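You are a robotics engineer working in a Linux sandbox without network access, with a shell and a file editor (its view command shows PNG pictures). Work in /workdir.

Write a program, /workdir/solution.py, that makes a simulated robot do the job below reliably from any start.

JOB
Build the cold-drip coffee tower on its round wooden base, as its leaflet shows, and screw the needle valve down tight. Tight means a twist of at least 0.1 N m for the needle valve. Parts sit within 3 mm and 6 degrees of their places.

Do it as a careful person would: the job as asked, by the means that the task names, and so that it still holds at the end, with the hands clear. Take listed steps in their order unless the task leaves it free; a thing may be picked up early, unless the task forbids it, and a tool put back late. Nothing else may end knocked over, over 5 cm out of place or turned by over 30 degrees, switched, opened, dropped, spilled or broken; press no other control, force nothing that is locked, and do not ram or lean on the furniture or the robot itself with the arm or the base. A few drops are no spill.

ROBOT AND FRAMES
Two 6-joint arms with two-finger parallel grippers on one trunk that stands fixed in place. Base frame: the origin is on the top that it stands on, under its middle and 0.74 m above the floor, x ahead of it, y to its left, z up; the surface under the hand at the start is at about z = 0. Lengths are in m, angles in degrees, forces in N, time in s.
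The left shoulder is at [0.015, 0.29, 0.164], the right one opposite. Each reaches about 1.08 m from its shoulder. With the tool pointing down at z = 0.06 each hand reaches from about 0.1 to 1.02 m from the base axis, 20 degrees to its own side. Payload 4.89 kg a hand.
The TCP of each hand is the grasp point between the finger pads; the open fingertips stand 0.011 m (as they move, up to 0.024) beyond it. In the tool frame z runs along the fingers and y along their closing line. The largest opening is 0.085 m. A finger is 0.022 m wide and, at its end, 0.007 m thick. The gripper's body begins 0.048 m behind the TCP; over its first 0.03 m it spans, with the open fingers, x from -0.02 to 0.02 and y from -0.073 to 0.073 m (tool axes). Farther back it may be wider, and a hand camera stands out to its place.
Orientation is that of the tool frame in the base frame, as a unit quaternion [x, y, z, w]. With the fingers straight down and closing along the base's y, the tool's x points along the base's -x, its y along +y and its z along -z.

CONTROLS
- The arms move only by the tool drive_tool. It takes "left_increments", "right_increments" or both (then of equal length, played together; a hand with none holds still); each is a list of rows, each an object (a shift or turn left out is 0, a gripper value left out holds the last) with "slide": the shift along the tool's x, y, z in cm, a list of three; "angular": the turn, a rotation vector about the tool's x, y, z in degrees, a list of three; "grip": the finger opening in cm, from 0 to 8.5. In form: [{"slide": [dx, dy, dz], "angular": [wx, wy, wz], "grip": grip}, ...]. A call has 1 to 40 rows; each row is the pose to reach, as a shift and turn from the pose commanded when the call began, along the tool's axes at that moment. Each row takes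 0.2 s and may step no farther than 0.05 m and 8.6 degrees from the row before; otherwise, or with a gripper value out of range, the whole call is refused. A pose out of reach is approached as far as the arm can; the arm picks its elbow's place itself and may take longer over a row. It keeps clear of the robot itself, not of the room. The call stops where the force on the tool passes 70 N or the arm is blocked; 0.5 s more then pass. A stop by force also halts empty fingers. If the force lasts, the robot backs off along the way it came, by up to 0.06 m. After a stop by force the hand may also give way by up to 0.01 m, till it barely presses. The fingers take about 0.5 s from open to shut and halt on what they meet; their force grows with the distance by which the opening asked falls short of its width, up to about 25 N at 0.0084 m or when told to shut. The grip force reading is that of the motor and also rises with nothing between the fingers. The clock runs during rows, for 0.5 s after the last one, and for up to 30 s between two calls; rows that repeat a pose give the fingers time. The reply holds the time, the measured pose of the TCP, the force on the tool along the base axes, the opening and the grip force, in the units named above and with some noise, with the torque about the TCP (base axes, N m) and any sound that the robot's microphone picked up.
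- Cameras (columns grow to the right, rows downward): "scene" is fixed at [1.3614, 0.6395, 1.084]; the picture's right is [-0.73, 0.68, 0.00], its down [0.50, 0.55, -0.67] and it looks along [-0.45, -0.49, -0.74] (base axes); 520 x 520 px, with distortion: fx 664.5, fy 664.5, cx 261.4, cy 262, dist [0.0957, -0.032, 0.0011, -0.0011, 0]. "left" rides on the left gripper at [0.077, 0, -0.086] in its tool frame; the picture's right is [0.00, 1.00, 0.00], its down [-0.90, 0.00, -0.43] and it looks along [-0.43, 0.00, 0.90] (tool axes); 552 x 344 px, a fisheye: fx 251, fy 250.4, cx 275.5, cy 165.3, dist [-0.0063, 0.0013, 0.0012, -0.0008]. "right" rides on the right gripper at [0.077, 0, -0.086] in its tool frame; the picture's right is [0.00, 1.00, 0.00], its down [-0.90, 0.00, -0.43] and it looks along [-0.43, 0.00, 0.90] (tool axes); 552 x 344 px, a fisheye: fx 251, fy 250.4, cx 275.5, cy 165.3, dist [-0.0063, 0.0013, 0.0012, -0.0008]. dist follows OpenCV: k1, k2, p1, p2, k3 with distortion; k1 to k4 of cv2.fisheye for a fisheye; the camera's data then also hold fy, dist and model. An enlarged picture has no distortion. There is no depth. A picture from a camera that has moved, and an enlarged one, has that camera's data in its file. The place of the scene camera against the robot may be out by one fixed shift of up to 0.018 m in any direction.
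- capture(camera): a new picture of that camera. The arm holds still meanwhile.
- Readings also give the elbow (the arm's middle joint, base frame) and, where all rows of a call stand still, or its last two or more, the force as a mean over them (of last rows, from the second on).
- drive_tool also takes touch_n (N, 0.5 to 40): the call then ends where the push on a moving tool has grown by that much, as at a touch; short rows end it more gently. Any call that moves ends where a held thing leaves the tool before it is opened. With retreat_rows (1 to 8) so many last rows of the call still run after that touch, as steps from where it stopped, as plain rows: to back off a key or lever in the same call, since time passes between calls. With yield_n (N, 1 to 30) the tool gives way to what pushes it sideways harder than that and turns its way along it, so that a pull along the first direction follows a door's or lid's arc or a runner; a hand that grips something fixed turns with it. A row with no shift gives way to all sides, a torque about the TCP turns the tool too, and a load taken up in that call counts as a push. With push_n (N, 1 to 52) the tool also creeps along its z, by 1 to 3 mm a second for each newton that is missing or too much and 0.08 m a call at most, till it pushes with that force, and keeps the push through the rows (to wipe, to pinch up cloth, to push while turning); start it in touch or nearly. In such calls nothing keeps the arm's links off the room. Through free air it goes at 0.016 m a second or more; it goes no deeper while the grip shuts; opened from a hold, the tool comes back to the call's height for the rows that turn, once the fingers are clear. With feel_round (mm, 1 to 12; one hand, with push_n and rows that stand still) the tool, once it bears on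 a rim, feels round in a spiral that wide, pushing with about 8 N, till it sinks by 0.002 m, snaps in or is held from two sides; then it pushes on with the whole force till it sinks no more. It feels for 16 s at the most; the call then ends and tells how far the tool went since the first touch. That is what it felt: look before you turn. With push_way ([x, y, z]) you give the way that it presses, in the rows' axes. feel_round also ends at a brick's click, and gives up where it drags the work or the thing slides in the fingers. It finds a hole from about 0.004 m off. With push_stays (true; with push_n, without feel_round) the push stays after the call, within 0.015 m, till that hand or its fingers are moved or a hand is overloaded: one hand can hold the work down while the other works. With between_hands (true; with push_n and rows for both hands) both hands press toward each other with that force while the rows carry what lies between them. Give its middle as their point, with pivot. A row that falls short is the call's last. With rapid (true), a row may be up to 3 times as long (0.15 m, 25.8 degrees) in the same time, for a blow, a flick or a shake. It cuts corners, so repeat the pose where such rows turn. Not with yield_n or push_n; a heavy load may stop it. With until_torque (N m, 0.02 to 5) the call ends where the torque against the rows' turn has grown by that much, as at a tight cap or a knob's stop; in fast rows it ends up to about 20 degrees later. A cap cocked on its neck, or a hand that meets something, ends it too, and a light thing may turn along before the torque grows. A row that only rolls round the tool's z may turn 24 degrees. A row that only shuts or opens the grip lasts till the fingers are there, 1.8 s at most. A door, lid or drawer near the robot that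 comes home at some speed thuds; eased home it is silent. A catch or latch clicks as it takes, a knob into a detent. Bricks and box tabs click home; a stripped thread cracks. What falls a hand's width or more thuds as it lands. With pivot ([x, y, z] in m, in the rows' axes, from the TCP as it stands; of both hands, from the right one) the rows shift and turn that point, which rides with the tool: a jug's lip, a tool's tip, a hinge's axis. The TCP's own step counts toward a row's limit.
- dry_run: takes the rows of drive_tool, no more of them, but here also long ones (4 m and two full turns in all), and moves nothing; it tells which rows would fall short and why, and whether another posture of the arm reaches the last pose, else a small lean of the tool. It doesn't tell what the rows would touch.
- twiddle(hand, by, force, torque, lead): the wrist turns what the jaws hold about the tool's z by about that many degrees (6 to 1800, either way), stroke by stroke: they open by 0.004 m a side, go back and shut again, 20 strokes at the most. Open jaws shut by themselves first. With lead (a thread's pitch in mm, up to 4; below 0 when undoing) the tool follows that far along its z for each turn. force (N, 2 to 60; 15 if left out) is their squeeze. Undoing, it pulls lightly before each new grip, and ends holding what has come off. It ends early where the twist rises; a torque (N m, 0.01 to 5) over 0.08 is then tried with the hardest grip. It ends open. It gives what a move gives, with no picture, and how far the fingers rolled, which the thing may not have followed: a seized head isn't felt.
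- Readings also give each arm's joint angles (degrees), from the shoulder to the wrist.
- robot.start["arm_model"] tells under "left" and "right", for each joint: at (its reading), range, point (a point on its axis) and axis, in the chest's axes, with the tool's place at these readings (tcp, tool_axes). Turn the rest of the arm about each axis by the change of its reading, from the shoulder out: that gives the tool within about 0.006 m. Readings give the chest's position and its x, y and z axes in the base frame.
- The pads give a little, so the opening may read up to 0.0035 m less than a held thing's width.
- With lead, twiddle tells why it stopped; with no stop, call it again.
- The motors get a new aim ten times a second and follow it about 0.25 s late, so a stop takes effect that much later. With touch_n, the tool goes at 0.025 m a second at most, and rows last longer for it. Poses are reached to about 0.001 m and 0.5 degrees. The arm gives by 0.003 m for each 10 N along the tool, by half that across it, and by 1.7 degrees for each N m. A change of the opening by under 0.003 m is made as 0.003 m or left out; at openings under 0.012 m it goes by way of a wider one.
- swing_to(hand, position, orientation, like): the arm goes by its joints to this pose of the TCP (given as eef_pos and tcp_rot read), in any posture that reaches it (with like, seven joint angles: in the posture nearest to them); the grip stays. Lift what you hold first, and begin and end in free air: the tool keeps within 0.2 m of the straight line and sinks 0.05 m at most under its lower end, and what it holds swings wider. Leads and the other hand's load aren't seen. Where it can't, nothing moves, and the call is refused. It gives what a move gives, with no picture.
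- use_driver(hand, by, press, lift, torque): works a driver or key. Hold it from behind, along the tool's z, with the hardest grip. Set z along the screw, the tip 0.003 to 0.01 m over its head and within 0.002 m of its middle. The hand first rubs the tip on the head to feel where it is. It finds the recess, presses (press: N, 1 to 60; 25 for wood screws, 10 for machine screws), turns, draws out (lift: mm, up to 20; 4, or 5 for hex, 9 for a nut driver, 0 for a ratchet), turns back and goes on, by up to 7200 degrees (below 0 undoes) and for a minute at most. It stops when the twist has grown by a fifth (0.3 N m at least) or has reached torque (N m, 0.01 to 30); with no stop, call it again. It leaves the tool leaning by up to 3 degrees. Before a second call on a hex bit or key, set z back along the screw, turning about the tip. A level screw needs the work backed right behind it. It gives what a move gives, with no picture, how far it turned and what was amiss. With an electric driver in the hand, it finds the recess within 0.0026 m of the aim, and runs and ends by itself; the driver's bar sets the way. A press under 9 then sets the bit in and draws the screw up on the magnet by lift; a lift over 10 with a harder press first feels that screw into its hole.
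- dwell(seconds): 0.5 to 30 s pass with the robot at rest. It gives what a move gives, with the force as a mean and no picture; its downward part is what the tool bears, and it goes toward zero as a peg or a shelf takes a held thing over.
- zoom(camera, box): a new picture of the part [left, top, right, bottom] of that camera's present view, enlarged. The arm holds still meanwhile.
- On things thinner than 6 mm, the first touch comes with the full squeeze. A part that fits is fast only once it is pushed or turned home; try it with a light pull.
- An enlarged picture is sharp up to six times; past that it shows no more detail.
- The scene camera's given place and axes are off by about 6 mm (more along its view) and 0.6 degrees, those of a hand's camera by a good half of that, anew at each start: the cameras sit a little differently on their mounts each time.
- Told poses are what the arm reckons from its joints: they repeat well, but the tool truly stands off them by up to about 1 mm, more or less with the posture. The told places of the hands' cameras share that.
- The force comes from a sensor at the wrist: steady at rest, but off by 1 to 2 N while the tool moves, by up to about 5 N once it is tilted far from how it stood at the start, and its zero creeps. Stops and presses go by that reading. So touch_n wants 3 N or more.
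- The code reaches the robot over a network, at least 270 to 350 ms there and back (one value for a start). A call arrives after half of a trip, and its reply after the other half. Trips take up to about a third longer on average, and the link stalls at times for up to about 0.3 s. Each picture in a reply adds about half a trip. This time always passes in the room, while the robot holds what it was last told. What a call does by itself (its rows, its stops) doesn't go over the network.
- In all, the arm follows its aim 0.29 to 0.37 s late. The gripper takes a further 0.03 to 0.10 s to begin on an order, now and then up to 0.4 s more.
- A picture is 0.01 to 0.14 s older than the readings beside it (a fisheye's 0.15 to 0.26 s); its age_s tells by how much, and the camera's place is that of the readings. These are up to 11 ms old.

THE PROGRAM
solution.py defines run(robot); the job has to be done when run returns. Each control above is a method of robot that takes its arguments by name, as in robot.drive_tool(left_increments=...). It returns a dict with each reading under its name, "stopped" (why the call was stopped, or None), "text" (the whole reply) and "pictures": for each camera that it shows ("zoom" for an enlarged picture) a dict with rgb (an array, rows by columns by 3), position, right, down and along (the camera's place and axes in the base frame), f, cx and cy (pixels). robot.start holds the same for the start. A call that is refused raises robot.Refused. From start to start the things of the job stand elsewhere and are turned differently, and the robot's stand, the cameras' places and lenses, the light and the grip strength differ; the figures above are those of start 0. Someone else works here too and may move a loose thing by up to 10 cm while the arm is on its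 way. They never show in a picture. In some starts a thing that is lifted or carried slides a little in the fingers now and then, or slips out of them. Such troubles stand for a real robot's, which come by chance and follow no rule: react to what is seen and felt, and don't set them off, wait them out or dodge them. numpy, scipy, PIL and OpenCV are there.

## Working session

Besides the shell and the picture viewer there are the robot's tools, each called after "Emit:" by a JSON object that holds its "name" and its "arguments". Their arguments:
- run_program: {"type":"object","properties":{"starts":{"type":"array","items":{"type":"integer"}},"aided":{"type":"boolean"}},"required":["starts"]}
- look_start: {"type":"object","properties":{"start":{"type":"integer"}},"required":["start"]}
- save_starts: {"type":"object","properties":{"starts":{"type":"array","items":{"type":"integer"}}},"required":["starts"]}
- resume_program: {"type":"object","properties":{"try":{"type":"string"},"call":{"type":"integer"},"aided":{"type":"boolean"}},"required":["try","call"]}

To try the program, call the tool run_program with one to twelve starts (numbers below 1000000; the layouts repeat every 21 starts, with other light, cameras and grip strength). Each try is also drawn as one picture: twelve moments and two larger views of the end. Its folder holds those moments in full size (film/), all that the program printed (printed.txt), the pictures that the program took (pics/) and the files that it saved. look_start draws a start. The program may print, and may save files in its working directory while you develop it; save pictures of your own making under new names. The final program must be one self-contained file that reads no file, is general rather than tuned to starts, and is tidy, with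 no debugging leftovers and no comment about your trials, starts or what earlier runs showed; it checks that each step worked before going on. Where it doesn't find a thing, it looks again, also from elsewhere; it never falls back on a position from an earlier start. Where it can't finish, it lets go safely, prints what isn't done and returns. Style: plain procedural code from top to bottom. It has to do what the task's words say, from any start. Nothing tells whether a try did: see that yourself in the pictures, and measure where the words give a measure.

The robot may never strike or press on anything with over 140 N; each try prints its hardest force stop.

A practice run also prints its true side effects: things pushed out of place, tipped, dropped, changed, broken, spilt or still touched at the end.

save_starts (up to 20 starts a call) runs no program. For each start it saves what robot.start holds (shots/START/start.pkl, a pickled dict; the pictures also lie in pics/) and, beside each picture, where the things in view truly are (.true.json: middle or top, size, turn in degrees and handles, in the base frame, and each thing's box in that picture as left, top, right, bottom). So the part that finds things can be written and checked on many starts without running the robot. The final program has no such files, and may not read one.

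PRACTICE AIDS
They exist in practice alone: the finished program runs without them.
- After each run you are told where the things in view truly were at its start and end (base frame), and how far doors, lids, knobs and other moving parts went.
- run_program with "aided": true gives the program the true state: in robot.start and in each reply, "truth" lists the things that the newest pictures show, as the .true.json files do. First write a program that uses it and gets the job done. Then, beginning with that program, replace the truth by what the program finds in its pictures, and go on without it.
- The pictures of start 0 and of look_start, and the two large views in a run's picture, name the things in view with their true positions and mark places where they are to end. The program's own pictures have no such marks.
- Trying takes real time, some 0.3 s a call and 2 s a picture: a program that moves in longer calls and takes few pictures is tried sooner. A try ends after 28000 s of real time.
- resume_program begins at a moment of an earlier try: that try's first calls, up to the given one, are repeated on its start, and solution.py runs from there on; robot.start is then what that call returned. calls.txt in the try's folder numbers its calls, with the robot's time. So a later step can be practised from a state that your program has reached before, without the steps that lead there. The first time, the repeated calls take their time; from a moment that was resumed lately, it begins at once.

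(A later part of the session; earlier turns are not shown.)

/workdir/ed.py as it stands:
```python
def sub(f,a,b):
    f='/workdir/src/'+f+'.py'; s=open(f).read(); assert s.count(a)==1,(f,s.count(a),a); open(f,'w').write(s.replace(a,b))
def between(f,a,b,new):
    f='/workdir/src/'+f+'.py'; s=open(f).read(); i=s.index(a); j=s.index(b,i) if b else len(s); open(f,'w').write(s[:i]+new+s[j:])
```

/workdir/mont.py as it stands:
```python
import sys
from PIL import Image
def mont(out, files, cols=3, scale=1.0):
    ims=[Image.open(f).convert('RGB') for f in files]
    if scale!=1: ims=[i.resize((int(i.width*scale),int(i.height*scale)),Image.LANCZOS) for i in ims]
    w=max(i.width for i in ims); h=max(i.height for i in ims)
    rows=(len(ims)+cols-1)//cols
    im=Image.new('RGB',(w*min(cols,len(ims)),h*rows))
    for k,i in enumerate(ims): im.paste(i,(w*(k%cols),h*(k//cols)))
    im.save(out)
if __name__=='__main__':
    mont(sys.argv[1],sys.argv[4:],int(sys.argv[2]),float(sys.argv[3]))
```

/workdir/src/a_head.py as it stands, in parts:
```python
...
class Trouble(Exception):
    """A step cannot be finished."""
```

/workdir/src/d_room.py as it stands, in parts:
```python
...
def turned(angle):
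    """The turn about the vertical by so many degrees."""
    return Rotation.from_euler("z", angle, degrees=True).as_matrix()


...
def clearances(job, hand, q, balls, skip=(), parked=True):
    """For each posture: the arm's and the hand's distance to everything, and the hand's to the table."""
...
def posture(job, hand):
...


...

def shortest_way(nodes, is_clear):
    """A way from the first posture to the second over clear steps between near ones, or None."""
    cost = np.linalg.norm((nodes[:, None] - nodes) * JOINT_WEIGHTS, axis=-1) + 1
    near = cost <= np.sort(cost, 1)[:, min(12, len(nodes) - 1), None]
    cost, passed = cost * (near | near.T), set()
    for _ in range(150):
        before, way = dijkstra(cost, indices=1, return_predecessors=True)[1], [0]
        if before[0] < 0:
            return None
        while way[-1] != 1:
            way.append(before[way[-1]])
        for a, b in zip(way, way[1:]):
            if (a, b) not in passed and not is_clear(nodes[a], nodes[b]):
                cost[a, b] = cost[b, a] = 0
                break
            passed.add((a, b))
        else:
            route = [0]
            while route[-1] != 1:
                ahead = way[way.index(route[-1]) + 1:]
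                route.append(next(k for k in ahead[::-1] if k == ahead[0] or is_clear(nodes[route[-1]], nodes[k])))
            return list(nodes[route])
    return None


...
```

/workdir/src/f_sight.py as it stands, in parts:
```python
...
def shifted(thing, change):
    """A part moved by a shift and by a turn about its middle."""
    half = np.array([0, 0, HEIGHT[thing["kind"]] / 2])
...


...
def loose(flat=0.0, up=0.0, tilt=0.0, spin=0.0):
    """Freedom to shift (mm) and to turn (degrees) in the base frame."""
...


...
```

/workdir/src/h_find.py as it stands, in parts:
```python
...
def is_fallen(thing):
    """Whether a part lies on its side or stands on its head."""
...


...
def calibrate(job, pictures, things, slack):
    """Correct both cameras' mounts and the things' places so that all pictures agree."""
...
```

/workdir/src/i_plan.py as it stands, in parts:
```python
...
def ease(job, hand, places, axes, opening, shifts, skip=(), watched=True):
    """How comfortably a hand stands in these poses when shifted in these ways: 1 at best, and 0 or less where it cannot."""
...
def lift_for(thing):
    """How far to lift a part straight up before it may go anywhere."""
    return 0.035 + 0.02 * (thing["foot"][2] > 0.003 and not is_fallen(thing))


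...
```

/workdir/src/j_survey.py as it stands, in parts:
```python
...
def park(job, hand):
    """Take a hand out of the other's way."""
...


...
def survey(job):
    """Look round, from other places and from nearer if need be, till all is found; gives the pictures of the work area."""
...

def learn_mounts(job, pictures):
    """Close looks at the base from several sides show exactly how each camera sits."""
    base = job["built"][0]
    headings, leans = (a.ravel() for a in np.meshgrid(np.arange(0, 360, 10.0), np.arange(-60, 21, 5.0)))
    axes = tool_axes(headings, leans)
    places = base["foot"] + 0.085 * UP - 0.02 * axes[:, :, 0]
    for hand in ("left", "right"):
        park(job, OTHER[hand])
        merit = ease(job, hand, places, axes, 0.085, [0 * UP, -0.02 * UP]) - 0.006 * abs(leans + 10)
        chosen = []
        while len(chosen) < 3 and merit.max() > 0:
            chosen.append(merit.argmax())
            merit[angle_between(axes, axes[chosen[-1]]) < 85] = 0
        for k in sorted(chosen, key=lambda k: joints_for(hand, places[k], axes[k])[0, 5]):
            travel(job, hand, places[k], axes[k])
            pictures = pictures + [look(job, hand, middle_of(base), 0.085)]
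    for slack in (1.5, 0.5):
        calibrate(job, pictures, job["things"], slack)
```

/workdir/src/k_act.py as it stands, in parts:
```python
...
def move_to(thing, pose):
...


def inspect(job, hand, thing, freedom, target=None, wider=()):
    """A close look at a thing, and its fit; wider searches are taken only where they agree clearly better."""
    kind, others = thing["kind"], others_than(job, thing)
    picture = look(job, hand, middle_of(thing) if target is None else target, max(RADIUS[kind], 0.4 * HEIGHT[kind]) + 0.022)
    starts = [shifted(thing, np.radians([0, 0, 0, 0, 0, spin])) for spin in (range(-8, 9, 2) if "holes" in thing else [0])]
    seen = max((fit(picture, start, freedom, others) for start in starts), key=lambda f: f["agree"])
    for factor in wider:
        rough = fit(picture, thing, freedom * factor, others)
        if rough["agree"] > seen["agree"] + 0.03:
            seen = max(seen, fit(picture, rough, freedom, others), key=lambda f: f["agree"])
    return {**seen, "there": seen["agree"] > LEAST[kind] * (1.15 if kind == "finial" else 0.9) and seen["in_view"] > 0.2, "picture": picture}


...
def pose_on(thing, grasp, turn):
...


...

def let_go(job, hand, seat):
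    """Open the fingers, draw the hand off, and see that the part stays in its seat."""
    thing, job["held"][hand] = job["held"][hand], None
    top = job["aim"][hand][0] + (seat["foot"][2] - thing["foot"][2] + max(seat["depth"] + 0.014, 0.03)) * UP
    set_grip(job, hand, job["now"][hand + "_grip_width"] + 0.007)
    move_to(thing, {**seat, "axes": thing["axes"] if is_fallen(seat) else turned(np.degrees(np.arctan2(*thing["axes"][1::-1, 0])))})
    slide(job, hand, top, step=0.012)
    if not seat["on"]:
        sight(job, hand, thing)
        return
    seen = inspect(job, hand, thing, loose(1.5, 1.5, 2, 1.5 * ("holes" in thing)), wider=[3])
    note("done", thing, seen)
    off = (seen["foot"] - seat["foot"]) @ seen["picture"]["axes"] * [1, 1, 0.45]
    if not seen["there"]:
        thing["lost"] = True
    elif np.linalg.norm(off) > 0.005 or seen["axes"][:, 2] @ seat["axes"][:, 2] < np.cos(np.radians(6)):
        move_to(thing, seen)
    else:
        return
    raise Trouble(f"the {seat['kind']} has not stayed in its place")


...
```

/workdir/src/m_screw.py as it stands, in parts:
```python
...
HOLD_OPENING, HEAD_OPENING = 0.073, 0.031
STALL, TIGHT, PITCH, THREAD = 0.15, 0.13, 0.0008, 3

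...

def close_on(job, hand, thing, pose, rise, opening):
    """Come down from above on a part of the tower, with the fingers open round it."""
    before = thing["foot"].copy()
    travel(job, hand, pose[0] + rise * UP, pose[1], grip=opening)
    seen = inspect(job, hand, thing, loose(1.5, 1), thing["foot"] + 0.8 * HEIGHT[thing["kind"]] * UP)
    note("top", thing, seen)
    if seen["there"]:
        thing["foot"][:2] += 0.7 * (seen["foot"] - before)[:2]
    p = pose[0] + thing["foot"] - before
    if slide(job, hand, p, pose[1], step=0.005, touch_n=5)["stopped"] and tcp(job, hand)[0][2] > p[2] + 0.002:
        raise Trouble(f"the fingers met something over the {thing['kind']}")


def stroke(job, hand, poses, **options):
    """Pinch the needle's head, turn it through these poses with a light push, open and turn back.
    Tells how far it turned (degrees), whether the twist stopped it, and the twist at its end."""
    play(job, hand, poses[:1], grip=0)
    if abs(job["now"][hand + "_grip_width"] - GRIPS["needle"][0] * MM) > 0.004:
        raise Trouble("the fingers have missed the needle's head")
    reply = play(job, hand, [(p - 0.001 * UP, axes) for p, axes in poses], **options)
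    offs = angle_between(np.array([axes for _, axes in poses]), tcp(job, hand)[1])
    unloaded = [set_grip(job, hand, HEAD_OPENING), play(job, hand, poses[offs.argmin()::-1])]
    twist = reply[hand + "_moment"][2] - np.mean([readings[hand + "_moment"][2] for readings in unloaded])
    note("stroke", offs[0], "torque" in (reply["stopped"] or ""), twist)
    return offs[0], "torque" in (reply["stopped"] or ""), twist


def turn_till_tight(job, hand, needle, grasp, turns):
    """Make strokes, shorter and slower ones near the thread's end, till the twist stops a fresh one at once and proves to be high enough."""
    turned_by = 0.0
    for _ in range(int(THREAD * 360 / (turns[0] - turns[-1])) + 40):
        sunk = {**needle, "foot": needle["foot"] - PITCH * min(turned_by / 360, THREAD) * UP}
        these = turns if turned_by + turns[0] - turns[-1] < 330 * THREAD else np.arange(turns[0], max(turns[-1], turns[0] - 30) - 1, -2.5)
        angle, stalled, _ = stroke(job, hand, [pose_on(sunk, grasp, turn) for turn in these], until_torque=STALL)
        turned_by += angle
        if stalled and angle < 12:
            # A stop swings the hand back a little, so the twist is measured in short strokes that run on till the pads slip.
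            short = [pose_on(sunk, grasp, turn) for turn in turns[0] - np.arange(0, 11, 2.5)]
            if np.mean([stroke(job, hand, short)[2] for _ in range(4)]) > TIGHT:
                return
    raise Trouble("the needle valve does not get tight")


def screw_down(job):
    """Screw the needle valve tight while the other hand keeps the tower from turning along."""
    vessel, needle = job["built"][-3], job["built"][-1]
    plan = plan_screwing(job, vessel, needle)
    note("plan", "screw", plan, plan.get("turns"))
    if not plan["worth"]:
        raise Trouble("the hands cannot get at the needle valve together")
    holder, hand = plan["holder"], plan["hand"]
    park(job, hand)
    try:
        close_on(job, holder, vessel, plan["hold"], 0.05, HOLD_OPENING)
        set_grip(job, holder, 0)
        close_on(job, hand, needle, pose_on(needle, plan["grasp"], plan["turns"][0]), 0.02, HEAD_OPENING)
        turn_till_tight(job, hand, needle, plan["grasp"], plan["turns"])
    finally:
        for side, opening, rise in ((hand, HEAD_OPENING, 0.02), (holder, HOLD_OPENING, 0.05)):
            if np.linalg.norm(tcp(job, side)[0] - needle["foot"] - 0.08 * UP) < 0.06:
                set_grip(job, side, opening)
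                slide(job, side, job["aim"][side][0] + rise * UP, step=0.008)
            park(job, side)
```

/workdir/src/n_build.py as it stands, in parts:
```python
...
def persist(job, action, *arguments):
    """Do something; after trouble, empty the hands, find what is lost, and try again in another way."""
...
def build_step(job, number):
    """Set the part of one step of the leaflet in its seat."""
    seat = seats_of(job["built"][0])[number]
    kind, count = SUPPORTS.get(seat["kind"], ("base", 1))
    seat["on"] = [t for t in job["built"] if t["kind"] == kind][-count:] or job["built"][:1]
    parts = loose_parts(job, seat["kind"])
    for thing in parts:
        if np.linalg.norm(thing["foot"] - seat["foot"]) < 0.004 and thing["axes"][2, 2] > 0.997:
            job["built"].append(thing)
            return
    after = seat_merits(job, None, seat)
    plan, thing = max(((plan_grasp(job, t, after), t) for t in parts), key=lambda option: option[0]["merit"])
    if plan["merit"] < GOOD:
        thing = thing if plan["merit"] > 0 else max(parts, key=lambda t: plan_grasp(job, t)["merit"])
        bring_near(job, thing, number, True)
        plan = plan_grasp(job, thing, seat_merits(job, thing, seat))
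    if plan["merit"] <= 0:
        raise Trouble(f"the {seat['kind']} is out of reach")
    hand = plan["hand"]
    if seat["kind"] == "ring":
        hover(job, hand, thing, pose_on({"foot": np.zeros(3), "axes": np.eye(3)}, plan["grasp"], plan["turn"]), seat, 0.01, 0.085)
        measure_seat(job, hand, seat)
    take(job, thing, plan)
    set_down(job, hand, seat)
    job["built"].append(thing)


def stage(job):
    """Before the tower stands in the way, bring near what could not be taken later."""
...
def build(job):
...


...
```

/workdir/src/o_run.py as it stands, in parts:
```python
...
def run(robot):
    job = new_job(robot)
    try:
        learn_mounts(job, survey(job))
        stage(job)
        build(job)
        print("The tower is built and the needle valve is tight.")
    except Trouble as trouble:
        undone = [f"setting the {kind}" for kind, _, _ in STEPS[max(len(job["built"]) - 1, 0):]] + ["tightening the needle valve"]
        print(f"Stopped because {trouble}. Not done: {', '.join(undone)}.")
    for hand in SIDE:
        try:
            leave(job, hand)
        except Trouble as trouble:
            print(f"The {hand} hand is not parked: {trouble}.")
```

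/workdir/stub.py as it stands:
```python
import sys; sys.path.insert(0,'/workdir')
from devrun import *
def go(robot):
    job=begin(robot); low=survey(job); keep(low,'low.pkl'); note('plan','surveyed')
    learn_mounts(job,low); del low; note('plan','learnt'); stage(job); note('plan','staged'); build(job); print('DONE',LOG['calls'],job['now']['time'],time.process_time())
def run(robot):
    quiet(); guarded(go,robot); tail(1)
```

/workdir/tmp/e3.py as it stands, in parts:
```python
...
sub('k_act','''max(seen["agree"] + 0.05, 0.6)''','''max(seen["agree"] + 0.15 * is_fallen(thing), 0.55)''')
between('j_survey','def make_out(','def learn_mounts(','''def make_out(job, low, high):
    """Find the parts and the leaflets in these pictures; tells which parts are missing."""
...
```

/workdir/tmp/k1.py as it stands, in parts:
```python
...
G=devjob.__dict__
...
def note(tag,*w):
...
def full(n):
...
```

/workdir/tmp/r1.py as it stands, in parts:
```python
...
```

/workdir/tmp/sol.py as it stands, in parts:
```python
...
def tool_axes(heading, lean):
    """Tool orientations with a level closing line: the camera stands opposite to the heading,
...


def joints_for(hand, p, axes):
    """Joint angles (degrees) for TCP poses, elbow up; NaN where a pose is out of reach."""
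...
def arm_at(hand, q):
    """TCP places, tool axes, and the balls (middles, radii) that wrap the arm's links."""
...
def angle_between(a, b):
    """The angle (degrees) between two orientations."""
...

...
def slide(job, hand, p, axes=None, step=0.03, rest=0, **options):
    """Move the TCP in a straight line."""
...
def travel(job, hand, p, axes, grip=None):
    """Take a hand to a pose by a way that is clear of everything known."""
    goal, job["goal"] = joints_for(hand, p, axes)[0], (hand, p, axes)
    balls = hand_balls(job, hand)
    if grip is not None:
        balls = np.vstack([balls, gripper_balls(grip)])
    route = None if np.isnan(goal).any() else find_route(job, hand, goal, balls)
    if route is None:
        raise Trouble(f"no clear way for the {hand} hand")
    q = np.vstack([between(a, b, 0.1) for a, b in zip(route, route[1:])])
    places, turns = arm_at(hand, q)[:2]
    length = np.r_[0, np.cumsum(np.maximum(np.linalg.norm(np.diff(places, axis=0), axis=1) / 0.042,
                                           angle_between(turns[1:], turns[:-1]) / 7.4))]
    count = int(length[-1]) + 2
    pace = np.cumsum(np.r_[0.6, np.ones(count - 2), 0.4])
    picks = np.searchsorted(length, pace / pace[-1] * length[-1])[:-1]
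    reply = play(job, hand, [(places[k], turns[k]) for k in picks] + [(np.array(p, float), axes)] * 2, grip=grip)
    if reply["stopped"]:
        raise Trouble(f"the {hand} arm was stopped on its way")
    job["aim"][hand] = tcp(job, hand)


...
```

```bash
cd /workdir && for r in 16 9 17; do echo == $r; n=$(grep -n '^plan screw' runs/040_start$r/log.txt | cut -d: -f1); sed -n "$((n-12)),+24p" runs/040_start$r/log.txt | grep -v '@call' | grep 'needle\|vessel\|lid\|short' | cut -c1-130; done; tail -22 runs/040_start16/log.txt | grep stroke; grep -h 'done needle' runs/03[56]*/log.txt runs/040*/log.txt | awk '$NF+0>100' | cut -c1-120
```

```text
== 16
plan take needle merit=0.372 hand=left number=6 turn=0 opening=0.036 lean=-50 style=0
  148 look needle agree 0.60 view 0.87 d=[-2.1 -1.8 0.1] rot=[-1.9 1.6 0.0] at [872.6 143.1 238.6]
  149 hold needle agree 0.52 view 0.91 d=[-1.1 -0.7 0.5] rot=[-1.0 0.8 -0.0] at [869.4 140.6 328.2]
  150 seat lid agree 0.19 view 0.40 d=[0.4 -1.1 0.1] rot=[0.0 0.0 0.0] at [869.7 139.0 296.7]
  short [-0.1 -0.4 0.5] 0
  151 done needle agree 0.61 view 0.94 d=[0.4 0.2 -0.1] rot=[0.2 -0.4 0.0] at [869.7 140.3 238.3]
  152 top vessel agree 0.50 view 0.32 d=[-1.8 -3.1 0.2] rot=[0.0 0.0 0.0] at [868.4 137.9 225.8]
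  153 top needle agree 0.68 view 0.51 d=[-0.3 0.1 -0.0] rot=[0.0 0.0 0.0] at [869.0 140.1 238.4]
== 9
plan take needle merit=0.358 hand=left number=15 turn=180 opening=0.036 lean=-5 style=0
  118 look needle agree 0.58 view 0.76 d=[0.1 -3.6 0.4] rot=[-1.8 0.5 -0.0] at [760.9 193.2 237.1]
  119 hold needle agree 0.45 view 0.89 d=[0.9 -2.5 0.2] rot=[-1.0 0.1 -0.0] at [761.5 184.9 328.4]
  120 seat lid agree 0.18 view 0.75 d=[3.7 2.4 0.1] rot=[0.0 0.0 0.0] at [763.1 192.5 296.7]
  short [0.6 0.1 -0.8] 0
  121 done needle agree 0.56 view 0.81 d=[1.3 -0.9 -1.0] rot=[0.8 0.2 -0.0] at [760.7 189.1 237.4]
  122 top vessel agree 0.58 view 0.28 d=[-0.5 0.7 -0.5] rot=[0.0 0.0 0.0] at [759.6 189.2 225.1]
  123 top needle agree 0.60 view 0.81 d=[0.8 -1.9 -0.6] rot=[0.0 0.0 0.0] at [760.2 188.1 237.8]
== 17
plan take needle merit=0.487 hand=right number=39 turn=70 opening=0.036 lean=-50 style=1
  110 look needle agree 0.54 view 0.92 d=[0.2 0.1 -0.1] rot=[-0.2 0.7 0.0] at [733.9 -151.5 5.7]
  111 hold needle agree 0.66 view 0.94 d=[2.6 0.2 -0.7] rot=[-0.1 -1.3 -1.6] at [822.1 -8.5 326.5]
  112 seat lid agree 0.69 view 0.41 d=[0.3 -0.3 0.3] rot=[0.0 0.0 0.0] at [821.0 -10.0 296.9]
  short [0.7 -0.4 -0.1] 0
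  113 done needle agree 0.62 view 1.00 d=[0.1 0.5 -0.4] rot=[0.3 0.3 -0.0] at [821.1 -9.4 238.0]
  114 top vessel agree 0.55 view 0.15 d=[-1.4 -1.0 0.1] rot=[0.0 0.0 0.0] at [819.4 -10.7 225.7]
  115 top needle agree 0.66 view 0.51 d=[0.5 0.7 0.5] rot=[0.0 0.0 0.0] at [821.5 -9.2 238.9]
  stroke 18.83 True 0.045
  stroke 8.088 True -0.03
  stroke 9.217 False 0.13
  stroke 9.177 False 0.175
  stroke 9.174 False 0.265
  stroke 8.924 False 0.285
  157 done needle agree 0.60 view 0.91 d=[-0.1 0.6 -0.0] rot=[-0.2 0.3 0.0] at [863.7 205.6 238.4]
  137 done needle agree 0.61 view 0.83 d=[0.7 0.1 -1.1] rot=[-0.2 0.0 0.0] at [793.3 226.0 237.3]
  120 done needle agree 0.62 view 1.00 d=[1.5 -1.9 -0.7] rot=[-0.7 -1.0 0.0] at [955.2 11.6 237.7]
  118 done needle agree 0.60 view 0.95 d=[-0.1 0.4 -0.2] rot=[0.3 -0.2 -0.0] at [843.8 39.4 238.2]
  130 done needle agree 0.68 view 1.00 d=[5.1 5.0 0.6] rot=[3.7 -3.2 0.0] at [873.0 145.2 239.0]
  138 done needle agree 0.58 view 0.87 d=[1.1 0.2 0.4] rot=[0.1 -0.2 -0.0] at [869.0 140.4 238.8]
  156 done needle agree 0.65 view 1.00 d=[5.5 5.1 -1.3] rot=[3.5 -3.4 0.0] at [872.8 131.1 237.1]
  161 done needle agree 0.62 view 0.87 d=[0.4 -0.0 -0.1] rot=[0.7 -0.4 -0.0] at [867.7 126.0 238.3]
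  154 done needle agree 0.59 view 0.87 d=[0.5 0.0 0.2] rot=[-0.0 0.1 0.0] at [862.0 178.1 238.6]
  108 done needle agree 0.64 view 1.00 d=[0.7 -1.2 -0.5] rot=[-0.4 -0.8 0.0] at [873.7 152.0 237.9]
  147 done needle agree 0.63 view 1.00 d=[5.4 4.8 0.1] rot=[3.0 -3.2 -0.0] at [874.6 144.9 238.5]
  151 done needle agree 0.61 view 0.94 d=[0.4 0.2 -0.1] rot=[0.2 -0.4 0.0] at [869.7 140.3 238.3]
  113 done needle agree 0.62 view 1.00 d=[0.1 0.5 -0.4] rot=[0.3 0.3 -0.0] at [821.1 -9.4 238.0]
  139 done needle agree 0.54 view 0.82 d=[-0.1 -0.6 -0.3] rot=[0.2 -0.0 -0.0] at [720.7 -33.8 238.1]
  117 done needle agree 0.63 view 1.00 d=[1.4 6.7 -1.7] rot=[4.2 -0.7 -0.0] at [760.8 196.8 236.7]
  121 done needle agree 0.56 view 0.81 d=[1.3 -0.9 -1.0] rot=[0.8 0.2 -0.0] at [760.7 189.1 237.4]
```

```bash
cd /workdir && ./py mont.py tmp/m.png 4 0.6 runs/040_start16/ov1{47,49,50,53}.jpg runs/040_start9/ov1{17,19,20,23}.jpg; grep -B6 '147 done needle' runs/040_start16/log.txt | cut -c1-130;  grep -B6 '117 done needle' runs/040_start9/log.txt | cut -c1-130
```

```text
  145 hold needle agree 0.71 view 0.93 d=[-0.4 -0.0 0.5] rot=[-0.2 0.2 0.1] at [869.1 141.2 328.0]
  146 seat lid agree 0.69 view 0.39 d=[-1.1 -1.2 0.4] rot=[0.0 0.0 0.0] at [869.1 139.8 297.0]
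      594 drive r touch_n z=359.9 F=[2.2 1.7 -1.1] M=[-0.14 0.21 0.08] w=22.0 g=44 
      595 drive r touch_n z=341.7 F=[2.4 1.7 -0.1] M=[-0.08 0.16 0.09] w=22.0 g=44 stopped in row 15 (right hand): touch
  short [-0.2 -0.1 0.6] 0
      596 drive r  z=341.7 F=[2.2 1.4 -0.6] M=[-0.10 0.18 0.11] w=29.5 g=0 
  147 done needle agree 0.63 view 1.00 d=[5.4 4.8 0.1] rot=[3.0 -3.2 -0.0] at [874.6 144.9 238.5]
  115 hold needle agree 0.63 view 0.94 d=[0.6 0.3 -1.4] rot=[0.2 0.0 0.1] at [761.1 187.9 326.6]
  116 seat lid agree 0.72 view 0.30 d=[-0.8 1.7 -0.5] rot=[0.0 0.0 0.0] at [759.3 190.2 296.1]
      467 drive r touch_n z=363.7 F=[0.5 -0.1 -1.8] M=[0.09 -0.01 0.04] w=22.1 g=31 
      468 drive r touch_n z=343.6 F=[0.5 0.0 -1.2] M=[0.18 0.01 0.03] w=22.1 g=30 stopped in row 15 (right hand): touch
  short [0.5 -0.2 -1.0] 0
      469 drive r  z=343.4 F=[0.9 0.2 -1.4] M=[0.13 0.03 0.07] w=29.5 g=0 
  117 done needle agree 0.63 view 1.00 d=[1.4 6.7 -1.7] rot=[4.2 -0.7 -0.0] at [760.8 196.8 236.7]
```

View /workdir/tmp/m.png

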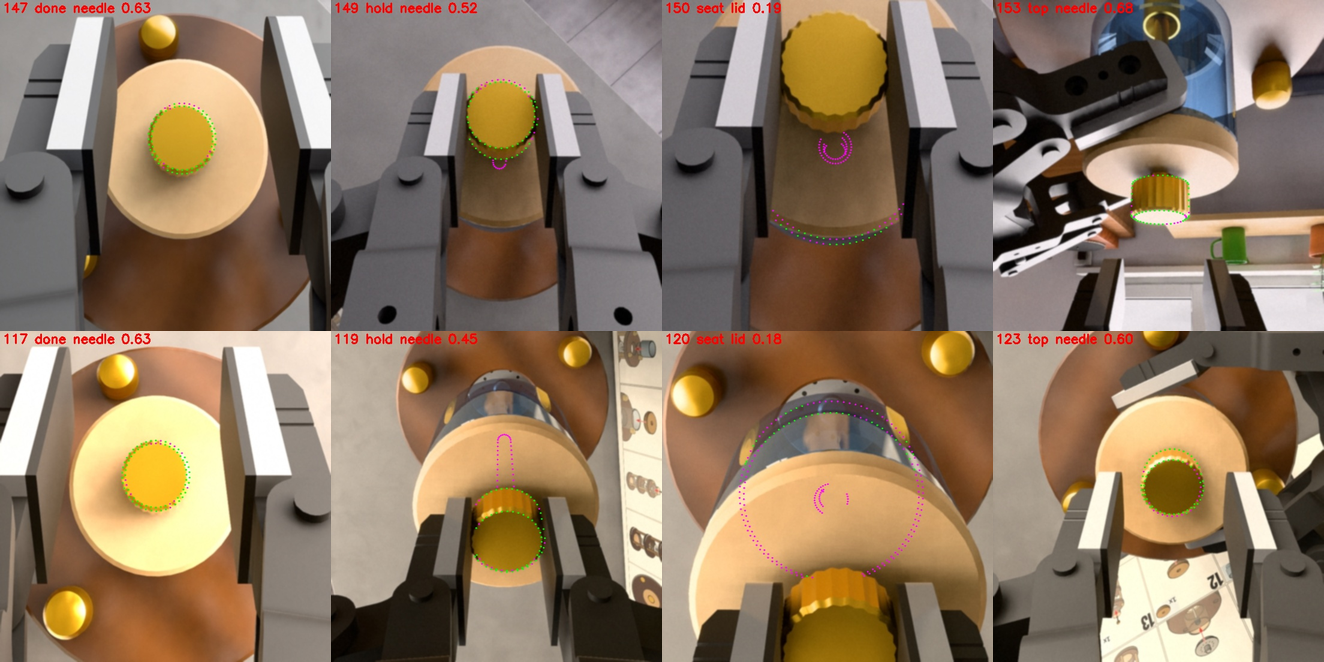

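```bash
cd /workdir && python3 - <<'E'
import glob,re
for f in sorted(glob.glob('runs/03[4-6]*/log.txt')+glob.glob('runs/040*/log.txt')):
    S=[(float(m[1]),m[2]) for l in open(f) if (m:=re.match(r'  stroke (\S+) (.*)',l))]
    if S:
        c=0;out=[]
        for a,r in S:
            c+=a; st='torque' in r or 'True' in r
            out.append(f"{c:.0f}{'*' if st else ''}"+(f"({float(r.split()[1]):.2f})" if r[:4] in('True','Fals') else ''))
        print(f[5:-8],' '.join(out[-9:]))
E
```

```text
035_start1 911 981 1011 1041 1072 1102 1125* 1126* 1134
035_start15 855 950 980 1010 1039 1069 1086* 1091* 1100
036_start11 897 942 987 1017 1047 1077 1106 1117* 1126
036_start14 779 867* 957* 986 1017 1047 1077 1083* 1091
036_start18 799 879 958 988 1018 1048 1077 1086* 1094
036_start19 673 748 823 898 973 1002 1032 1040* 1048
036_start8 937* 967 982* 1012 1042 1071 1094* 1095* 1104
040_start10 1031(0.10) 1061(0.18) 1074*(0.01) 1093*(-0.08) 1099*(-0.12) 1108(0.20) 1117(0.31) 1127(0.33) 1136(0.24)
040_start16 1001*(0.10) 1030*(0.11) 1054*(0.11) 1073*(0.04) 1081*(-0.03) 1091(0.13) 1100(0.17) 1109(0.27) 1118(0.28)
040_start17 992(0.04) 1022(0.09) 1052(0.12) 1078*(-0.06) 1088*(-0.10) 1098(0.19) 1107(0.18) 1116(0.20) 1126(0.33)
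040_start6 1012(0.03) 1042(0.05) 1072(0.10) 1102(0.15) 1103*(-0.20) 1112(0.27) 1121(0.29) 1130(0.29) 1138(0.27)
040_start9 1043(0.05) 1074(0.06) 1093*(-0.09) 1111*(-0.12) 1112*(-0.18) 1121(0.20) 1130(0.28) 1140(0.30) 1149(0.27)
```

```bash
cd /workdir && python3 - <<'E'
from ed import *
sub('k_act','''    starts = [shifted(thing, np.radians([0, 0, 0, 0, 0, spin])) for spin in (range(-8, 9, 2) if "holes" in thing else [0])]
    seen = max((fit(picture, start, freedom, others) for start in starts), key=lambda f: f["agree"])
''','''    turns = np.arange(-8, 9, 2) if "holes" in thing and not any(thing is t for t in job["built"][1:]) else np.zeros(1)
    fits = [fit(picture, shifted(thing, np.radians([0, 0, 0, 0, 0, turn])), freedom, others) for turn in turns]
    seen = fits[np.argmax([f["agree"] for f in fits] - 0.003 * abs(turns))]
''')
sub('k_act','loose(1.5, 1.5, 2, 1.5 * ("holes" in thing)), wider=[3])','loose(1.5, 1.5, 2 * (thing["kind"] != "needle"), 1.5 * ("holes" in thing)), wider=[3])')
sub('i_plan','''    return 0.035 + 0.02 * (thing["foot"][2] > 0.003 and not is_fallen(thing))
''','''    if thing["foot"][2] < 0.003 or is_fallen(thing):
        return 0.035
    return max(0.055, thing["seat"]["depth"] + 0.014 if "seat" in thing and thing["foot"][2] > 0.05 else 0)
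''')
between('m_screw','def close_on(','def stroke(','''def close_on(job, hand, mark, pose, rise, opening):
    """Come down from above on the tower with open fingers, after a look at one of its parts as a mark."""
    travel(job, hand, pose[0] + rise * UP, pose[1], grip=opening)
    seen = inspect(job, hand, mark, loose(1.5, 1), mark["foot"] + 0.8 * HEIGHT[mark["kind"]] * UP)
    note("top", mark, seen)
    off = 0.7 * seen["there"] * (seen["foot"] - mark["foot"]) * [1, 1, 0]
    mark["foot"], p = mark["foot"] + off, pose[0] + off
    if slide(job, hand, p, pose[1], step=0.005, touch_n=5)["stopped"] and tcp(job, hand)[0][2] > p[2] + 0.002:
        raise Trouble(f"the fingers met something near the {mark['kind']}")


''')
between('m_screw','def turn_till_tight(','def screw_down(','''def turn_till_tight(job, hand, needle, grasp, turns):
    """Make strokes, shorter and slower ones near the thread's end, till the twist stops a fresh one at once and proves to be high enough."""
    def turn_through(angles, **options):
        sunk = {**needle, "foot": needle["foot"] - PITCH * min(needle["turned"], THREAD) / 360 * UP}
        angle, stopped, twist = stroke(job, hand, [pose_on(sunk, grasp, turn) for turn in angles], **options)
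        needle["turned"] += angle
        return stopped and angle < 12, twist

    needle.setdefault("turned", 0.0)
    slow, short = np.arange(turns[0], max(turns[-1], turns[0] - 30) - 1, -2.5), turns[0] - np.arange(0, 11, 2.5)
    for _ in range(80):
        stalled = turn_through(turns if needle["turned"] + turns[0] - turns[-1] < THREAD - 90 else slow, until_torque=STALL)[0]
        # A stop swings the hand back a little, so the twist is measured in short strokes that run on till the pads slip.
        if stalled and np.mean([turn_through(short)[1] for _ in range(4)]) > TIGHT and needle["turned"] > THREAD + 45:
            return
    raise Trouble("the needle valve does not get tight")


''')
sub('m_screw','STALL, TIGHT, PITCH, THREAD = 0.15, 0.13, 0.0008, 3','''# The twist that stops a stroke and the twist that counts as tight (N m); the thread's pitch, and its length in degrees.
STALL, TIGHT, PITCH, THREAD = 0.15, 0.13, 0.0008, 1080''')
sub('m_screw','''    vessel, needle = job["built"][-3], job["built"][-1]''','''    vessel, lid, needle = job["built"][-3:]''')
sub('m_screw','close_on(job, holder, vessel, plan["hold"]','close_on(job, holder, lid, plan["hold"]')
sub('n_build','''thing["axes"][2, 2] > 0.997:
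''','''thing["axes"][2, 2] > 0.997:
            settle(thing, seat)
''')
sub('k_act','''    move_to(thing, {**seat, "axes": thing["axes"] if is_fallen(seat) else turned(np.degrees(np.arctan2(*thing["axes"][1::-1, 0])))})
''','''    settle(thing, seat)
''')
sub('k_act','''def let_go(''','''def settle(thing, seat):
    """Take a part to be in its seat, with the turn about its axis that it has."""
    move_to(thing, {**seat, "axes": thing["axes"] if is_fallen(seat) else turned(np.degrees(np.arctan2(*thing["axes"][1::-1, 0])))})


def let_go(''')
sub('e_move','''    length = np.r_[0, np.cumsum(np.maximum(np.linalg.norm(np.diff(places, axis=0), axis=1) / 0.042,
''','''    # A part is carried slowly, so that it does not roll far if it slips.
    length = np.r_[0, np.cumsum(np.maximum(np.linalg.norm(np.diff(places, axis=0), axis=1) / (0.042 if job["held"][hand] is None else 0.012),
''')
between('j_survey','def learn_mounts(',None,'''def learn_mounts(job, pictures):
    """Close looks at the base from several sides show exactly how each camera sits."""
    base = job["built"][0]
    headings, leans = (a.ravel() for a in np.meshgrid(np.arange(0, 360, 10.0), np.arange(-60, 21, 5.0)))
    axes = tool_axes(headings, leans)
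    places = base["foot"] + 0.085 * UP - 0.02 * axes[:, :, 0]
    for hand in ("left", "right"):
        park(job, OTHER[hand])
        merit = ease(job, hand, places, axes, 0.085, [0 * UP, -0.02 * UP]) - 0.006 * abs(leans + 10)
        chosen = []
        while len(chosen) < 3 and merit.max() > 0:
            chosen.append(merit.argmax())
            merit[angle_between(axes, axes[chosen[-1]]) < 85] = 0
        for k in sorted(chosen, key=lambda k: joints_for(hand, places[k], axes[k])[0, 5]):
            travel(job, hand, places[k], axes[k])
            seen = inspect(job, hand, base, loose(2, 1, 0, 1.5))
            note("mount", base, seen)
            if not seen["there"]:
                base["lost"] = True
                raise Trouble("the base is not where it was")
            pictures = pictures + [seen["picture"]]
    for slack in (1.5, 0.5):
        calibrate(job, pictures, job["things"], slack)
''')
sub('o_run','learn_mounts(job, survey(job))','persist(job, learn_mounts, survey(job))')
E
sed -i 's/    learn_mounts(job,low)/    persist(job,learn_mounts,low)/' stub.py; grep -n 'max(RADIUS\[kind\], 0.4' src/k_act.py
cat > tmp/k11.py <<'E'
from k1 import *
H=[]
_play=G['play']
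def play(job,hand,poses,grip=None,**o):
    t=job['held'][hand]
    if t is not None and not o and len(poses)>8:
        z=np.array([(p+R@t['in_hand'][0])[2] for p,R in poses]); H.append((t['kind'],len(z),z[0],z[-1],z.mean(),z.max()))
    return _play(job,hand,poses,grip,**o)
G['play']=play
for n in map(int,sys.argv[1:]):
    job=full(n); stage(job); build(job)
for h in H: print(h[0],h[1],np.round(np.array(h[2:])*1000).astype(int),end='; ')
a=np.array([h[1:] for h in H]); print('\nrows',a[:,0].sum(),'mean z',(a[:,0]*a[:,3]).sum()/a[:,0].sum(),'excess',np.mean(a[:,4]-np.maximum(a[:,1],a[:,2])))
E
timeout 500 ./py tmp/k11.py 13 | tail -2
```

```text
19:    picture = look(job, hand, middle_of(thing) if target is None else target, max(RADIUS[kind], 0.4 * HEIGHT[kind]) + 0.022)
needle 30 [ 63  39 104 172]; needle 11 [44 39 50 67]; needle 17 [40 40 44 48]; finial 50 [ 39  34  94 169]; needle 30 [ 60  39  84 133]; needle 9 [44 39 50 66]; needle 9 [43 39 50 67]; needle 12 [42 39 55 79]; needle 34 [ 46  40 112 193]; carafe 19 [38 34 51 71]; funnel 27 [ 40 103 117 178]; post 42 [ 72  34 118 161]; post 37 [ 75  34 104 159]; post 42 [ 75  34 135 224]; ring 42 [ 42 138 154 194]; chamber 37 [ 41 149 171 272]; filter 50 [ 38 187 150 234]; sieve 40 [ 39 187 151 237]; post 38 [ 76 149 179 243]; post 28 [ 75 149 149 176]; post 40 [ 76 149 191 290]; ring 46 [ 41 254 229 375]; finial 44 [ 40 264 189 305]; finial 30 [ 42 264 177 276]; finial 43 [ 42 264 214 332]; vessel 39 [ 43 264 218 328]; lid 42 [ 42 317 235 359]; needle 48 [ 69 328 302 453]; 
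rows 936.0 mean z 0.15691173003833545 excess 0.07197784514120716
```

```bash
cd /workdir && cat > solution.py <<'E'
import numpy as np
def run(robot):
    s=robot.start; print(s['text'][-600:]); print(s['time'],s['left_eef_pos'],s['left_grip_width'])
    print([t['centre'] for t in s.get('truth',[]) if 'finial' in t['name']])
    for k in range(8):
        r=robot.capture(camera='scene'); print(r.get('time'),[(t['centre'],t['tilt'],t['yaw']) for t in r['truth'] if 'finial' in t['name'] and t['centre'][1]>-0.1])
E
```

```text
(no output)
```

Emit:
{"name": "resume_program", "arguments": {"try": "040_start13", "call": 109, "aided": true}}

```text
start 13: the program ran to its end; ended at 270 s after 8 calls; force stops 0; side effects: dt finial3 on the floor; picture: runs/041_start13/film.png
truly, at the start (base frame, m): tower base middle [0.814, 0.042, 0.01], turned 86.0 degrees; tower post middle [0.751, -0.135, 0.07], turned 91.0 degrees; tower post middle [0.708, -0.262, 0.07], turned 91.0 degrees; tower post middle [0.707, -0.22, 0.07], turned 91.0 degrees; tower post middle [0.706, -0.178, 0.07], turned 91.0 degrees; tower post middle [0.705, -0.136, 0.07], turned 91.0 degrees; tower post middle [0.704, -0.094, 0.07], turned 91.0 degrees; brass finial middle [0.932, -0.213, 0.013], turned 0.0 degrees; brass finial middle [0.992, -0.153, 0.013], turned 20.0 degrees; brass finial middle [0.943, -0.046, 0.013], turned 17.0 degrees; tower ring middle [0.905, 0.361, 0.01], turned 74.0 degrees; tower ring middle [0.717, 0.328, 0.01], turned 93.0 degrees; small carafe middle [0.875, -0.118, 0.036], turned 84.0 degrees; drip funnel middle [0.817, 0.194, 0.009], turned 23.0 degrees; amber coffee chamber middle [0.663, 0.12, 0.033], turned 123.0 degrees; stemmed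 filter middle [0.984, -0.302, 0.027], turned -121.0 degrees
truly, at the end (base frame, m): tower base middle [0.814, 0.042, 0.01], turned 86.0 degrees; tower post middle [0.751, -0.135, 0.07], turned 91.0 degrees; tower post middle [0.708, -0.262, 0.07], turned 91.0 degrees; tower post middle [0.707, -0.22, 0.07], turned 91.0 degrees; tower post middle [0.706, -0.178, 0.07], turned 91.0 degrees; tower post middle [0.705, -0.136, 0.07], turned 91.0 degrees; tower post middle [0.704, -0.094, 0.07], turned 91.0 degrees; brass finial middle [0.932, -0.213, 0.013], turned 0.0 degrees; brass finial middle [0.992, -0.153, 0.013], turned 20.0 degrees; brass finial middle [1.475, 0.279, -0.727], turned -71.0 degrees; tower ring middle [0.905, 0.361, 0.01], turned 74.0 degrees; tower ring middle [0.717, 0.328, 0.01], turned 93.0 degrees; small carafe middle [0.875, -0.118, 0.036], turned 84.0 degrees; drip funnel middle [0.817, 0.194, 0.009], turned 23.0 degrees; amber coffee chamber middle [0.663, 0.12, 0.033], turned 123.0 degrees; stemmed filter middle [0.984, -0.302, 0.027], turned -121.0 degrees
 0.4461]
right_eef_pos: [0.4176, -0.6189, 0.4588]
right_tcp_rot: [0.004, 1.0, 0.0, 0.001]
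right_contact_force: [0.5, -0.3, -0.1]
right_moment: [0.05, 0.08, 0.01]
right_grip_width: 0.0284
right_gripper_force: 0.2
right_joint angles: [-48.3, -11.8, 0.0, 83.9, 72.2, 90.0, -47.9]
right_elbow: [0.007, -0.3509, 0.58]
left joints allow a turn about the tool's z of: [270.0, -70.0]
chest position: [-0.0001, -0.0, 0.164]
chest axes: [[1.0, 0.0001, 0.0], [-0.0001, 1.0, 0.0], [0.0, 0.0, 1.0]]
heard: thud
stopped in row 8 (left hand): the held thing left the tool; the commanded pose is now the measured one
265.3 [0.9028, 0.1818, 0.188] 0.0
[[0.932, -0.213, 0.013], [0.992, -0.153, 0.013], [1.316, 0.235, -0.583]]
None [([1.477, 0.279, -0.729], 79, -74.0)]
None [([1.475, 0.279, -0.726], 177, -71.0)]
None [([1.475, 0.279, -0.727], 180, -71.0)]
None [([1.475, 0.279, -0.727], 180, -71.0)]
None [([1.475, 0.279, -0.727], 180, -71.0)]
None [([1.475, 0.279, -0.727], 180, -71.0)]
None [([1.475, 0.279, -0.727], 180, -71.0)]
None [([1.475, 0.279, -0.727], 180, -71.0)]
```

```bash
cd /workdir && grep -B4 -A3 'TRUTH.*chamber' runs/040_start17/log.txt | grep -v '@call' | cut -c1-130 | head -30; grep -h 'has moved\|is not where' runs/0[2-4]*/log.txt | sort | uniq -c; grep -l 'has moved\|is not where' runs/0[2-4]*/log.txt | tr '\n' ' '
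```

```text
      98 drive l  z=65.9 F=[0.8 0.3 3.1] M=[0.00 0.12 -0.08] w=53.9 g=41 
  012 hold chamber agree 0.61 view 0.94 d=[-1.3 1.2 -2.0] rot=[0.2 -0.2 -0.2] at [768.7 432.4 32.6]
      104 drive l touch_n z=66.5 F=[-0.2 -1.2 4.3] M=[0.07 0.06 -0.01] w=53.9 g=42 
  short [0.2 -0.1 -1.4] 0
  TRUTH @105 chamber now at [772 430 33]
      105 drive l  z=65.4 F=[0.0 -1.1 1.6] M=[0.02 0.00 0.00] w=61.2 g=0 
  013 look chamber agree 0.67 view 1.00 d=[0.2 0.1 -0.5] rot=[0.0 0.0 0.0] at [770.2 430.1 -0.5]
plan take needle merit=0.39 hand=right number=19 turn=30 opening=0.036 lean=15 style=0
--
      251 drive l  z=141.4 F=[0.7 -0.2 0.7] M=[0.03 0.11 0.02] w=54.3 g=0 
  055 done ring agree 0.68 view 0.86 d=[0.3 -0.1 -0.9] rot=[0.1 0.1 -0.4] at [818.9 -9.3 114.1]
plan take chamber merit=0.975 hand=left number=14 turn=20 opening=0.069 lean=-10 style=0
  TRUTH @254 chamber now at [742 471 33]
  056 look chamber agree 0.04 view 1.00 d=[-0.8 0.7 -0.1] rot=[0.0 0.0 0.0] at [769.5 430.8 -0.1]
  search chamber 3 [739.1 470.8 0.0] [0.0 0.0 1.0] 0.6019
  TROUBLE the chamber has moved
--
  058 hold chamber agree 0.70 view 0.95 d=[-2.4 -0.7 -3.8] rot=[-0.4 0.3 -0.0] at [818.5 -10.7 143.4]
  059 seat ring agree 0.54 view 0.42 d=[0.3 -0.6 -0.6] rot=[0.0 0.0 -0.9] at [818.9 -9.8 114.4]
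      271 drive l touch_n z=173.4 F=[1.5 -1.1 -1.0] M=[0.17 0.19 0.13] w=54.3 g=42 
  short [-0.0 0.2 -2.6] 0
  TRUTH @272 chamber now at [821 -9 140]
      272 drive l  z=173.4 F=[1.4 -1.1 -0.2] M=[0.18 0.15 0.12] w=61.2 g=0 
  060 done chamber agree 0.68 view 1.00 d=[0.8 0.7 -2.4] rot=[0.3 -0.6 0.0] at [819.7 -8.9 104.6]
plan take filter merit=0.417 hand=left number=7 turn=120 opening=0.027 lean=-45 style=0
      1     raise Trouble(f"the {kind} has moved")
      1   TROUBLE the base is not where it was
      2   TROUBLE the carafe has moved
      2   TROUBLE the chamber has moved
      1   TROUBLE the filter has moved
     10   TROUBLE the finial has moved
      2   TROUBLE the needle has moved
      1   TROUBLE the vessel has moved
      1 devjob.Trouble: the finial has moved
runs/021_start5/log.txt runs/034_start15/log.txt runs/035_start1/log.txt runs/035_start15/log.txt runs/035_start8/log.txt runs/036_start11/log.txt runs/036_start13/log.txt runs/036_start19/log.txt runs/036_start8/log.txt runs/040_start17/log.txt runs/040_start6/log.txt 
```

```bash
cd /workdir && python3 - <<'E'
import glob,re
for f in sorted(glob.glob('runs/02[1-9]*/log.txt')+glob.glob('runs/03[0-6]*/log.txt')+glob.glob('runs/040*/log.txt')):
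    plan='';L=open(f).readlines()
    for i,l in enumerate(L):
        if l.startswith('plan'): plan=l
        m=re.match(r'  TRUTH @(\d+) (\w+) now at (.*)',l)
        if m and (m[2] not in plan or 'has moved' in ''.join(L[i:i+5])) and 'screw' not in plan and int(m[3].strip('[]').split()[2])<45: print(f[5:-8],m[1],m[2],m[3],'|',plan[:40].strip())
E
```

```text
021_start5 232 chamber [891 179 33] | plan take chamber merit=0.975 hand=left
035_start15 120 carafe [821 355 36] | plan take needle merit=0.205 hand=left n
036_start11 246 filter [832 -134 27] | plan take filter merit=0.369 hand=right
036_start13 174 carafe [870 -117 36] | plan pull finial right [0.9] [170.0] [-1
036_start19 494 finial [721 582 14] | plan take finial merit=0.779 hand=left n
040_start17 254 chamber [742 471 33] | plan take chamber merit=0.975 hand=left
040_start6 47 base [724 -33 10] | plan surveyed
```

```bash
cd /workdir && python3 - <<'E'
from ed import *
between('d_room','def shortest_way(',None,'''def shortest_way(nodes, tolls, is_clear):
    """The cheapest way from the first posture to the second over clear steps between near ones, or None."""
    length = np.linalg.norm((nodes[:, None] - nodes) * JOINT_WEIGHTS, axis=-1) + 1
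    near = length <= np.sort(length, 1)[:, min(12, len(nodes) - 1), None]
    price = length * (tolls[:, None] + tolls)
    cost, passed = price * (near | near.T), set()
    for _ in range(150):
        (to_go, before), way = dijkstra(cost, indices=1, return_predecessors=True), [0]
        if before[0] < 0:
            return None
        while way[-1] != 1:
            way.append(before[way[-1]])
        for a, b in zip(way, way[1:]):
            if (a, b) not in passed and not is_clear(nodes[a], nodes[b]):
                cost[a, b] = cost[b, a] = 0
                break
            passed.add((a, b))
        else:
            route = [0]
            while route[-1] != 1:
                here, ahead = route[-1], way[way.index(route[-1]) + 1:]
                route.append(next(k for k in ahead[::-1] if k == ahead[0] or price[here, k] < to_go[here] - to_go[k] and is_clear(nodes[here], nodes[k])))
            return list(nodes[route])
    return None


def postures_round(hand, ends, spread, low, random):
    """Random postures round the straight way between two, and on request as many again that keep the hand low."""
    share = np.r_[random.uniform(0, 1, 120), np.arange(100) % 2][:, None]
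    sizes = spread * np.r_[np.ones(120), np.geomspace(0.08, 1, 100)][:, None]
    straight_on, changes = ends[0] + share * (ends[1] - ends[0]), sizes * random.normal(0, [4, 8, 10, 14, 7, 20], (len(share), 6))
    nodes = straight_on + changes + sizes * [0, -14, 0, -8, 0, 0]
    if low:
        start, goal = arm_at(hand, ends)[0]
        places = start + share * (goal - start) + sizes * random.normal(0, 0.07, (len(share), 3))
        places[:, 2] = min(start[2], goal[2]) + random.exponential(0.04 + 0.3 * abs(goal[2] - start[2]), len(share))
        nodes = np.vstack([nodes, joints_for(hand, places, arm_at(hand, straight_on + changes)[1])])
    return np.clip(nodes[np.isfinite(nodes[:, 0])], JOINT_LIMITS[:, 0] + [1, 1, 4, 1, 8, 1], JOINT_LIMITS[:, 1] - [1, 1, 1, 1, 8, 1])


def find_route(job, hand, goal, balls):
    """Postures to pass through on a clear way to the goal, or None. The margin grows with the distance from both ends.
    A part is kept low for as long as may be, so that it does not bounce far if it slips."""
    ends, random, low = np.array([posture(job, hand), goal]), np.random.default_rng(0), job["held"][hand] is not None
    at_ends = np.min(clearances(job, hand, ends, balls, parked=False), 0)

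    def spare(q):
        away = np.linalg.norm((q[:, None] - ends) * JOINT_WEIGHTS, axis=-1)
        needed = np.minimum(margin, (at_ends - 0.002 + margin / 20 * away).min(1))
        return np.min(clearances(job, hand, q, balls, parked=False), 0) - needed

    def is_clear(a, b):
        return spare(between(a, b)).min() >= 0

    for margin, spread in ((0.025, 0.7), (0.025, 1.5), (0.018, 1.0), (0.012, 0.7), (0.012, 2.0)) if at_ends[1] > -0.003 else ():
        if not (low and np.ptp(arm_at(hand, ends)[0][:, 2]) > 0.06) and is_clear(*ends):
            return list(ends)
        nodes = postures_round(hand, ends, spread, low, random)
        nodes = np.vstack([ends, nodes[spare(nodes) > 0.002]])
        heights = arm_at(hand, nodes)[0][:, 2]
        route = shortest_way(nodes, 1 + low * (heights - heights.min()) / 0.03, is_clear)
        if route is not None:
            return route
    return None
''')
sub('e_move','np.linalg.norm(np.diff(places, axis=0), axis=1) / (0.042 if job["held"][hand] is None else 0.012),','np.linalg.norm(np.diff(places, axis=0) / steps, axis=1),')
sub('e_move','''    # A part is carried slowly, so that it does not roll far if it slips.
''','''    # A part is carried slowly, so that it does not roll far if it slips.
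    steps = 0.042 if job["held"][hand] is None else [0.014, 0.014, 0.025]
''')
E
sed -n '/^def travel/,$p' src/e_move.py; time timeout 500 ./py tmp/k11.py 13 | tail -2
```

```text
def travel(job, hand, p, axes, grip=None):
    """Take a hand to a pose by a way that is clear of everything known."""
    goal, job["goal"] = joints_for(hand, p, axes)[0], (hand, p, axes)
    balls = hand_balls(job, hand)
    if grip is not None:
        balls = np.vstack([balls, gripper_balls(grip)])
    route = None if np.isnan(goal).any() else find_route(job, hand, goal, balls)
    if route is None:
        raise Trouble(f"no clear way for the {hand} hand")
    q = np.vstack([between(a, b, 0.1) for a, b in zip(route, route[1:])])
    places, turns = arm_at(hand, q)[:2]
    # A part is carried slowly, so that it does not roll far if it slips.
    steps = 0.042 if job["held"][hand] is None else [0.014, 0.014, 0.025]
    length = np.r_[0, np.cumsum(np.maximum(np.linalg.norm(np.diff(places, axis=0) / steps, axis=1),
                                           angle_between(turns[1:], turns[:-1]) / 7.4))]
    count = int(length[-1]) + 2
    pace = np.cumsum(np.r_[0.6, np.ones(count - 2), 0.4])
    picks = np.searchsorted(length, pace / pace[-1] * length[-1])[:-1]
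    reply = play(job, hand, [(places[k], turns[k]) for k in picks] + [(np.array(p, float), axes)] * 2, grip=grip)
    if reply["stopped"]:
        raise Trouble(f"the {hand} arm was stopped on its way")
    job["aim"][hand] = tcp(job, hand)

needle 23 [58 39 44 58]; needle 15 [40 40 46 53]; finial 39 [36 34 41 52]; needle 26 [60 39 68 98]; needle 10 [39 39 43 54]; needle 14 [39 39 44 50]; needle 26 [41 40 60 87]; carafe 18 [35 34 43 51]; funnel 16 [ 42 103 106 161]; post 29 [ 74  34  70 105]; post 34 [68 34 53 68]; post 28 [ 71  34  90 124]; ring 30 [ 39 138 114 166]; chamber 22 [ 41 149 132 186]; filter 49 [ 38 187 148 235]; sieve 30 [ 40 187 141 196]; post 29 [ 83 149 176 242]; post 35 [ 82 149 130 175]; post 22 [ 74 149 117 166]; ring 35 [ 42 254 220 316]; finial 36 [ 35 264 140 267]; finial 20 [ 46 264 186 275]; finial 28 [ 45 264 205 285]; vessel 24 [ 49 264 216 284]; lid 28 [ 45 317 229 328]; needle 41 [ 68 328 275 389]; 
rows 707.0 mean z 0.12956143650116095 excess 0.028546139333158305
real	0m46.846s
user	0m43.852s
sys	0m2.358s
```

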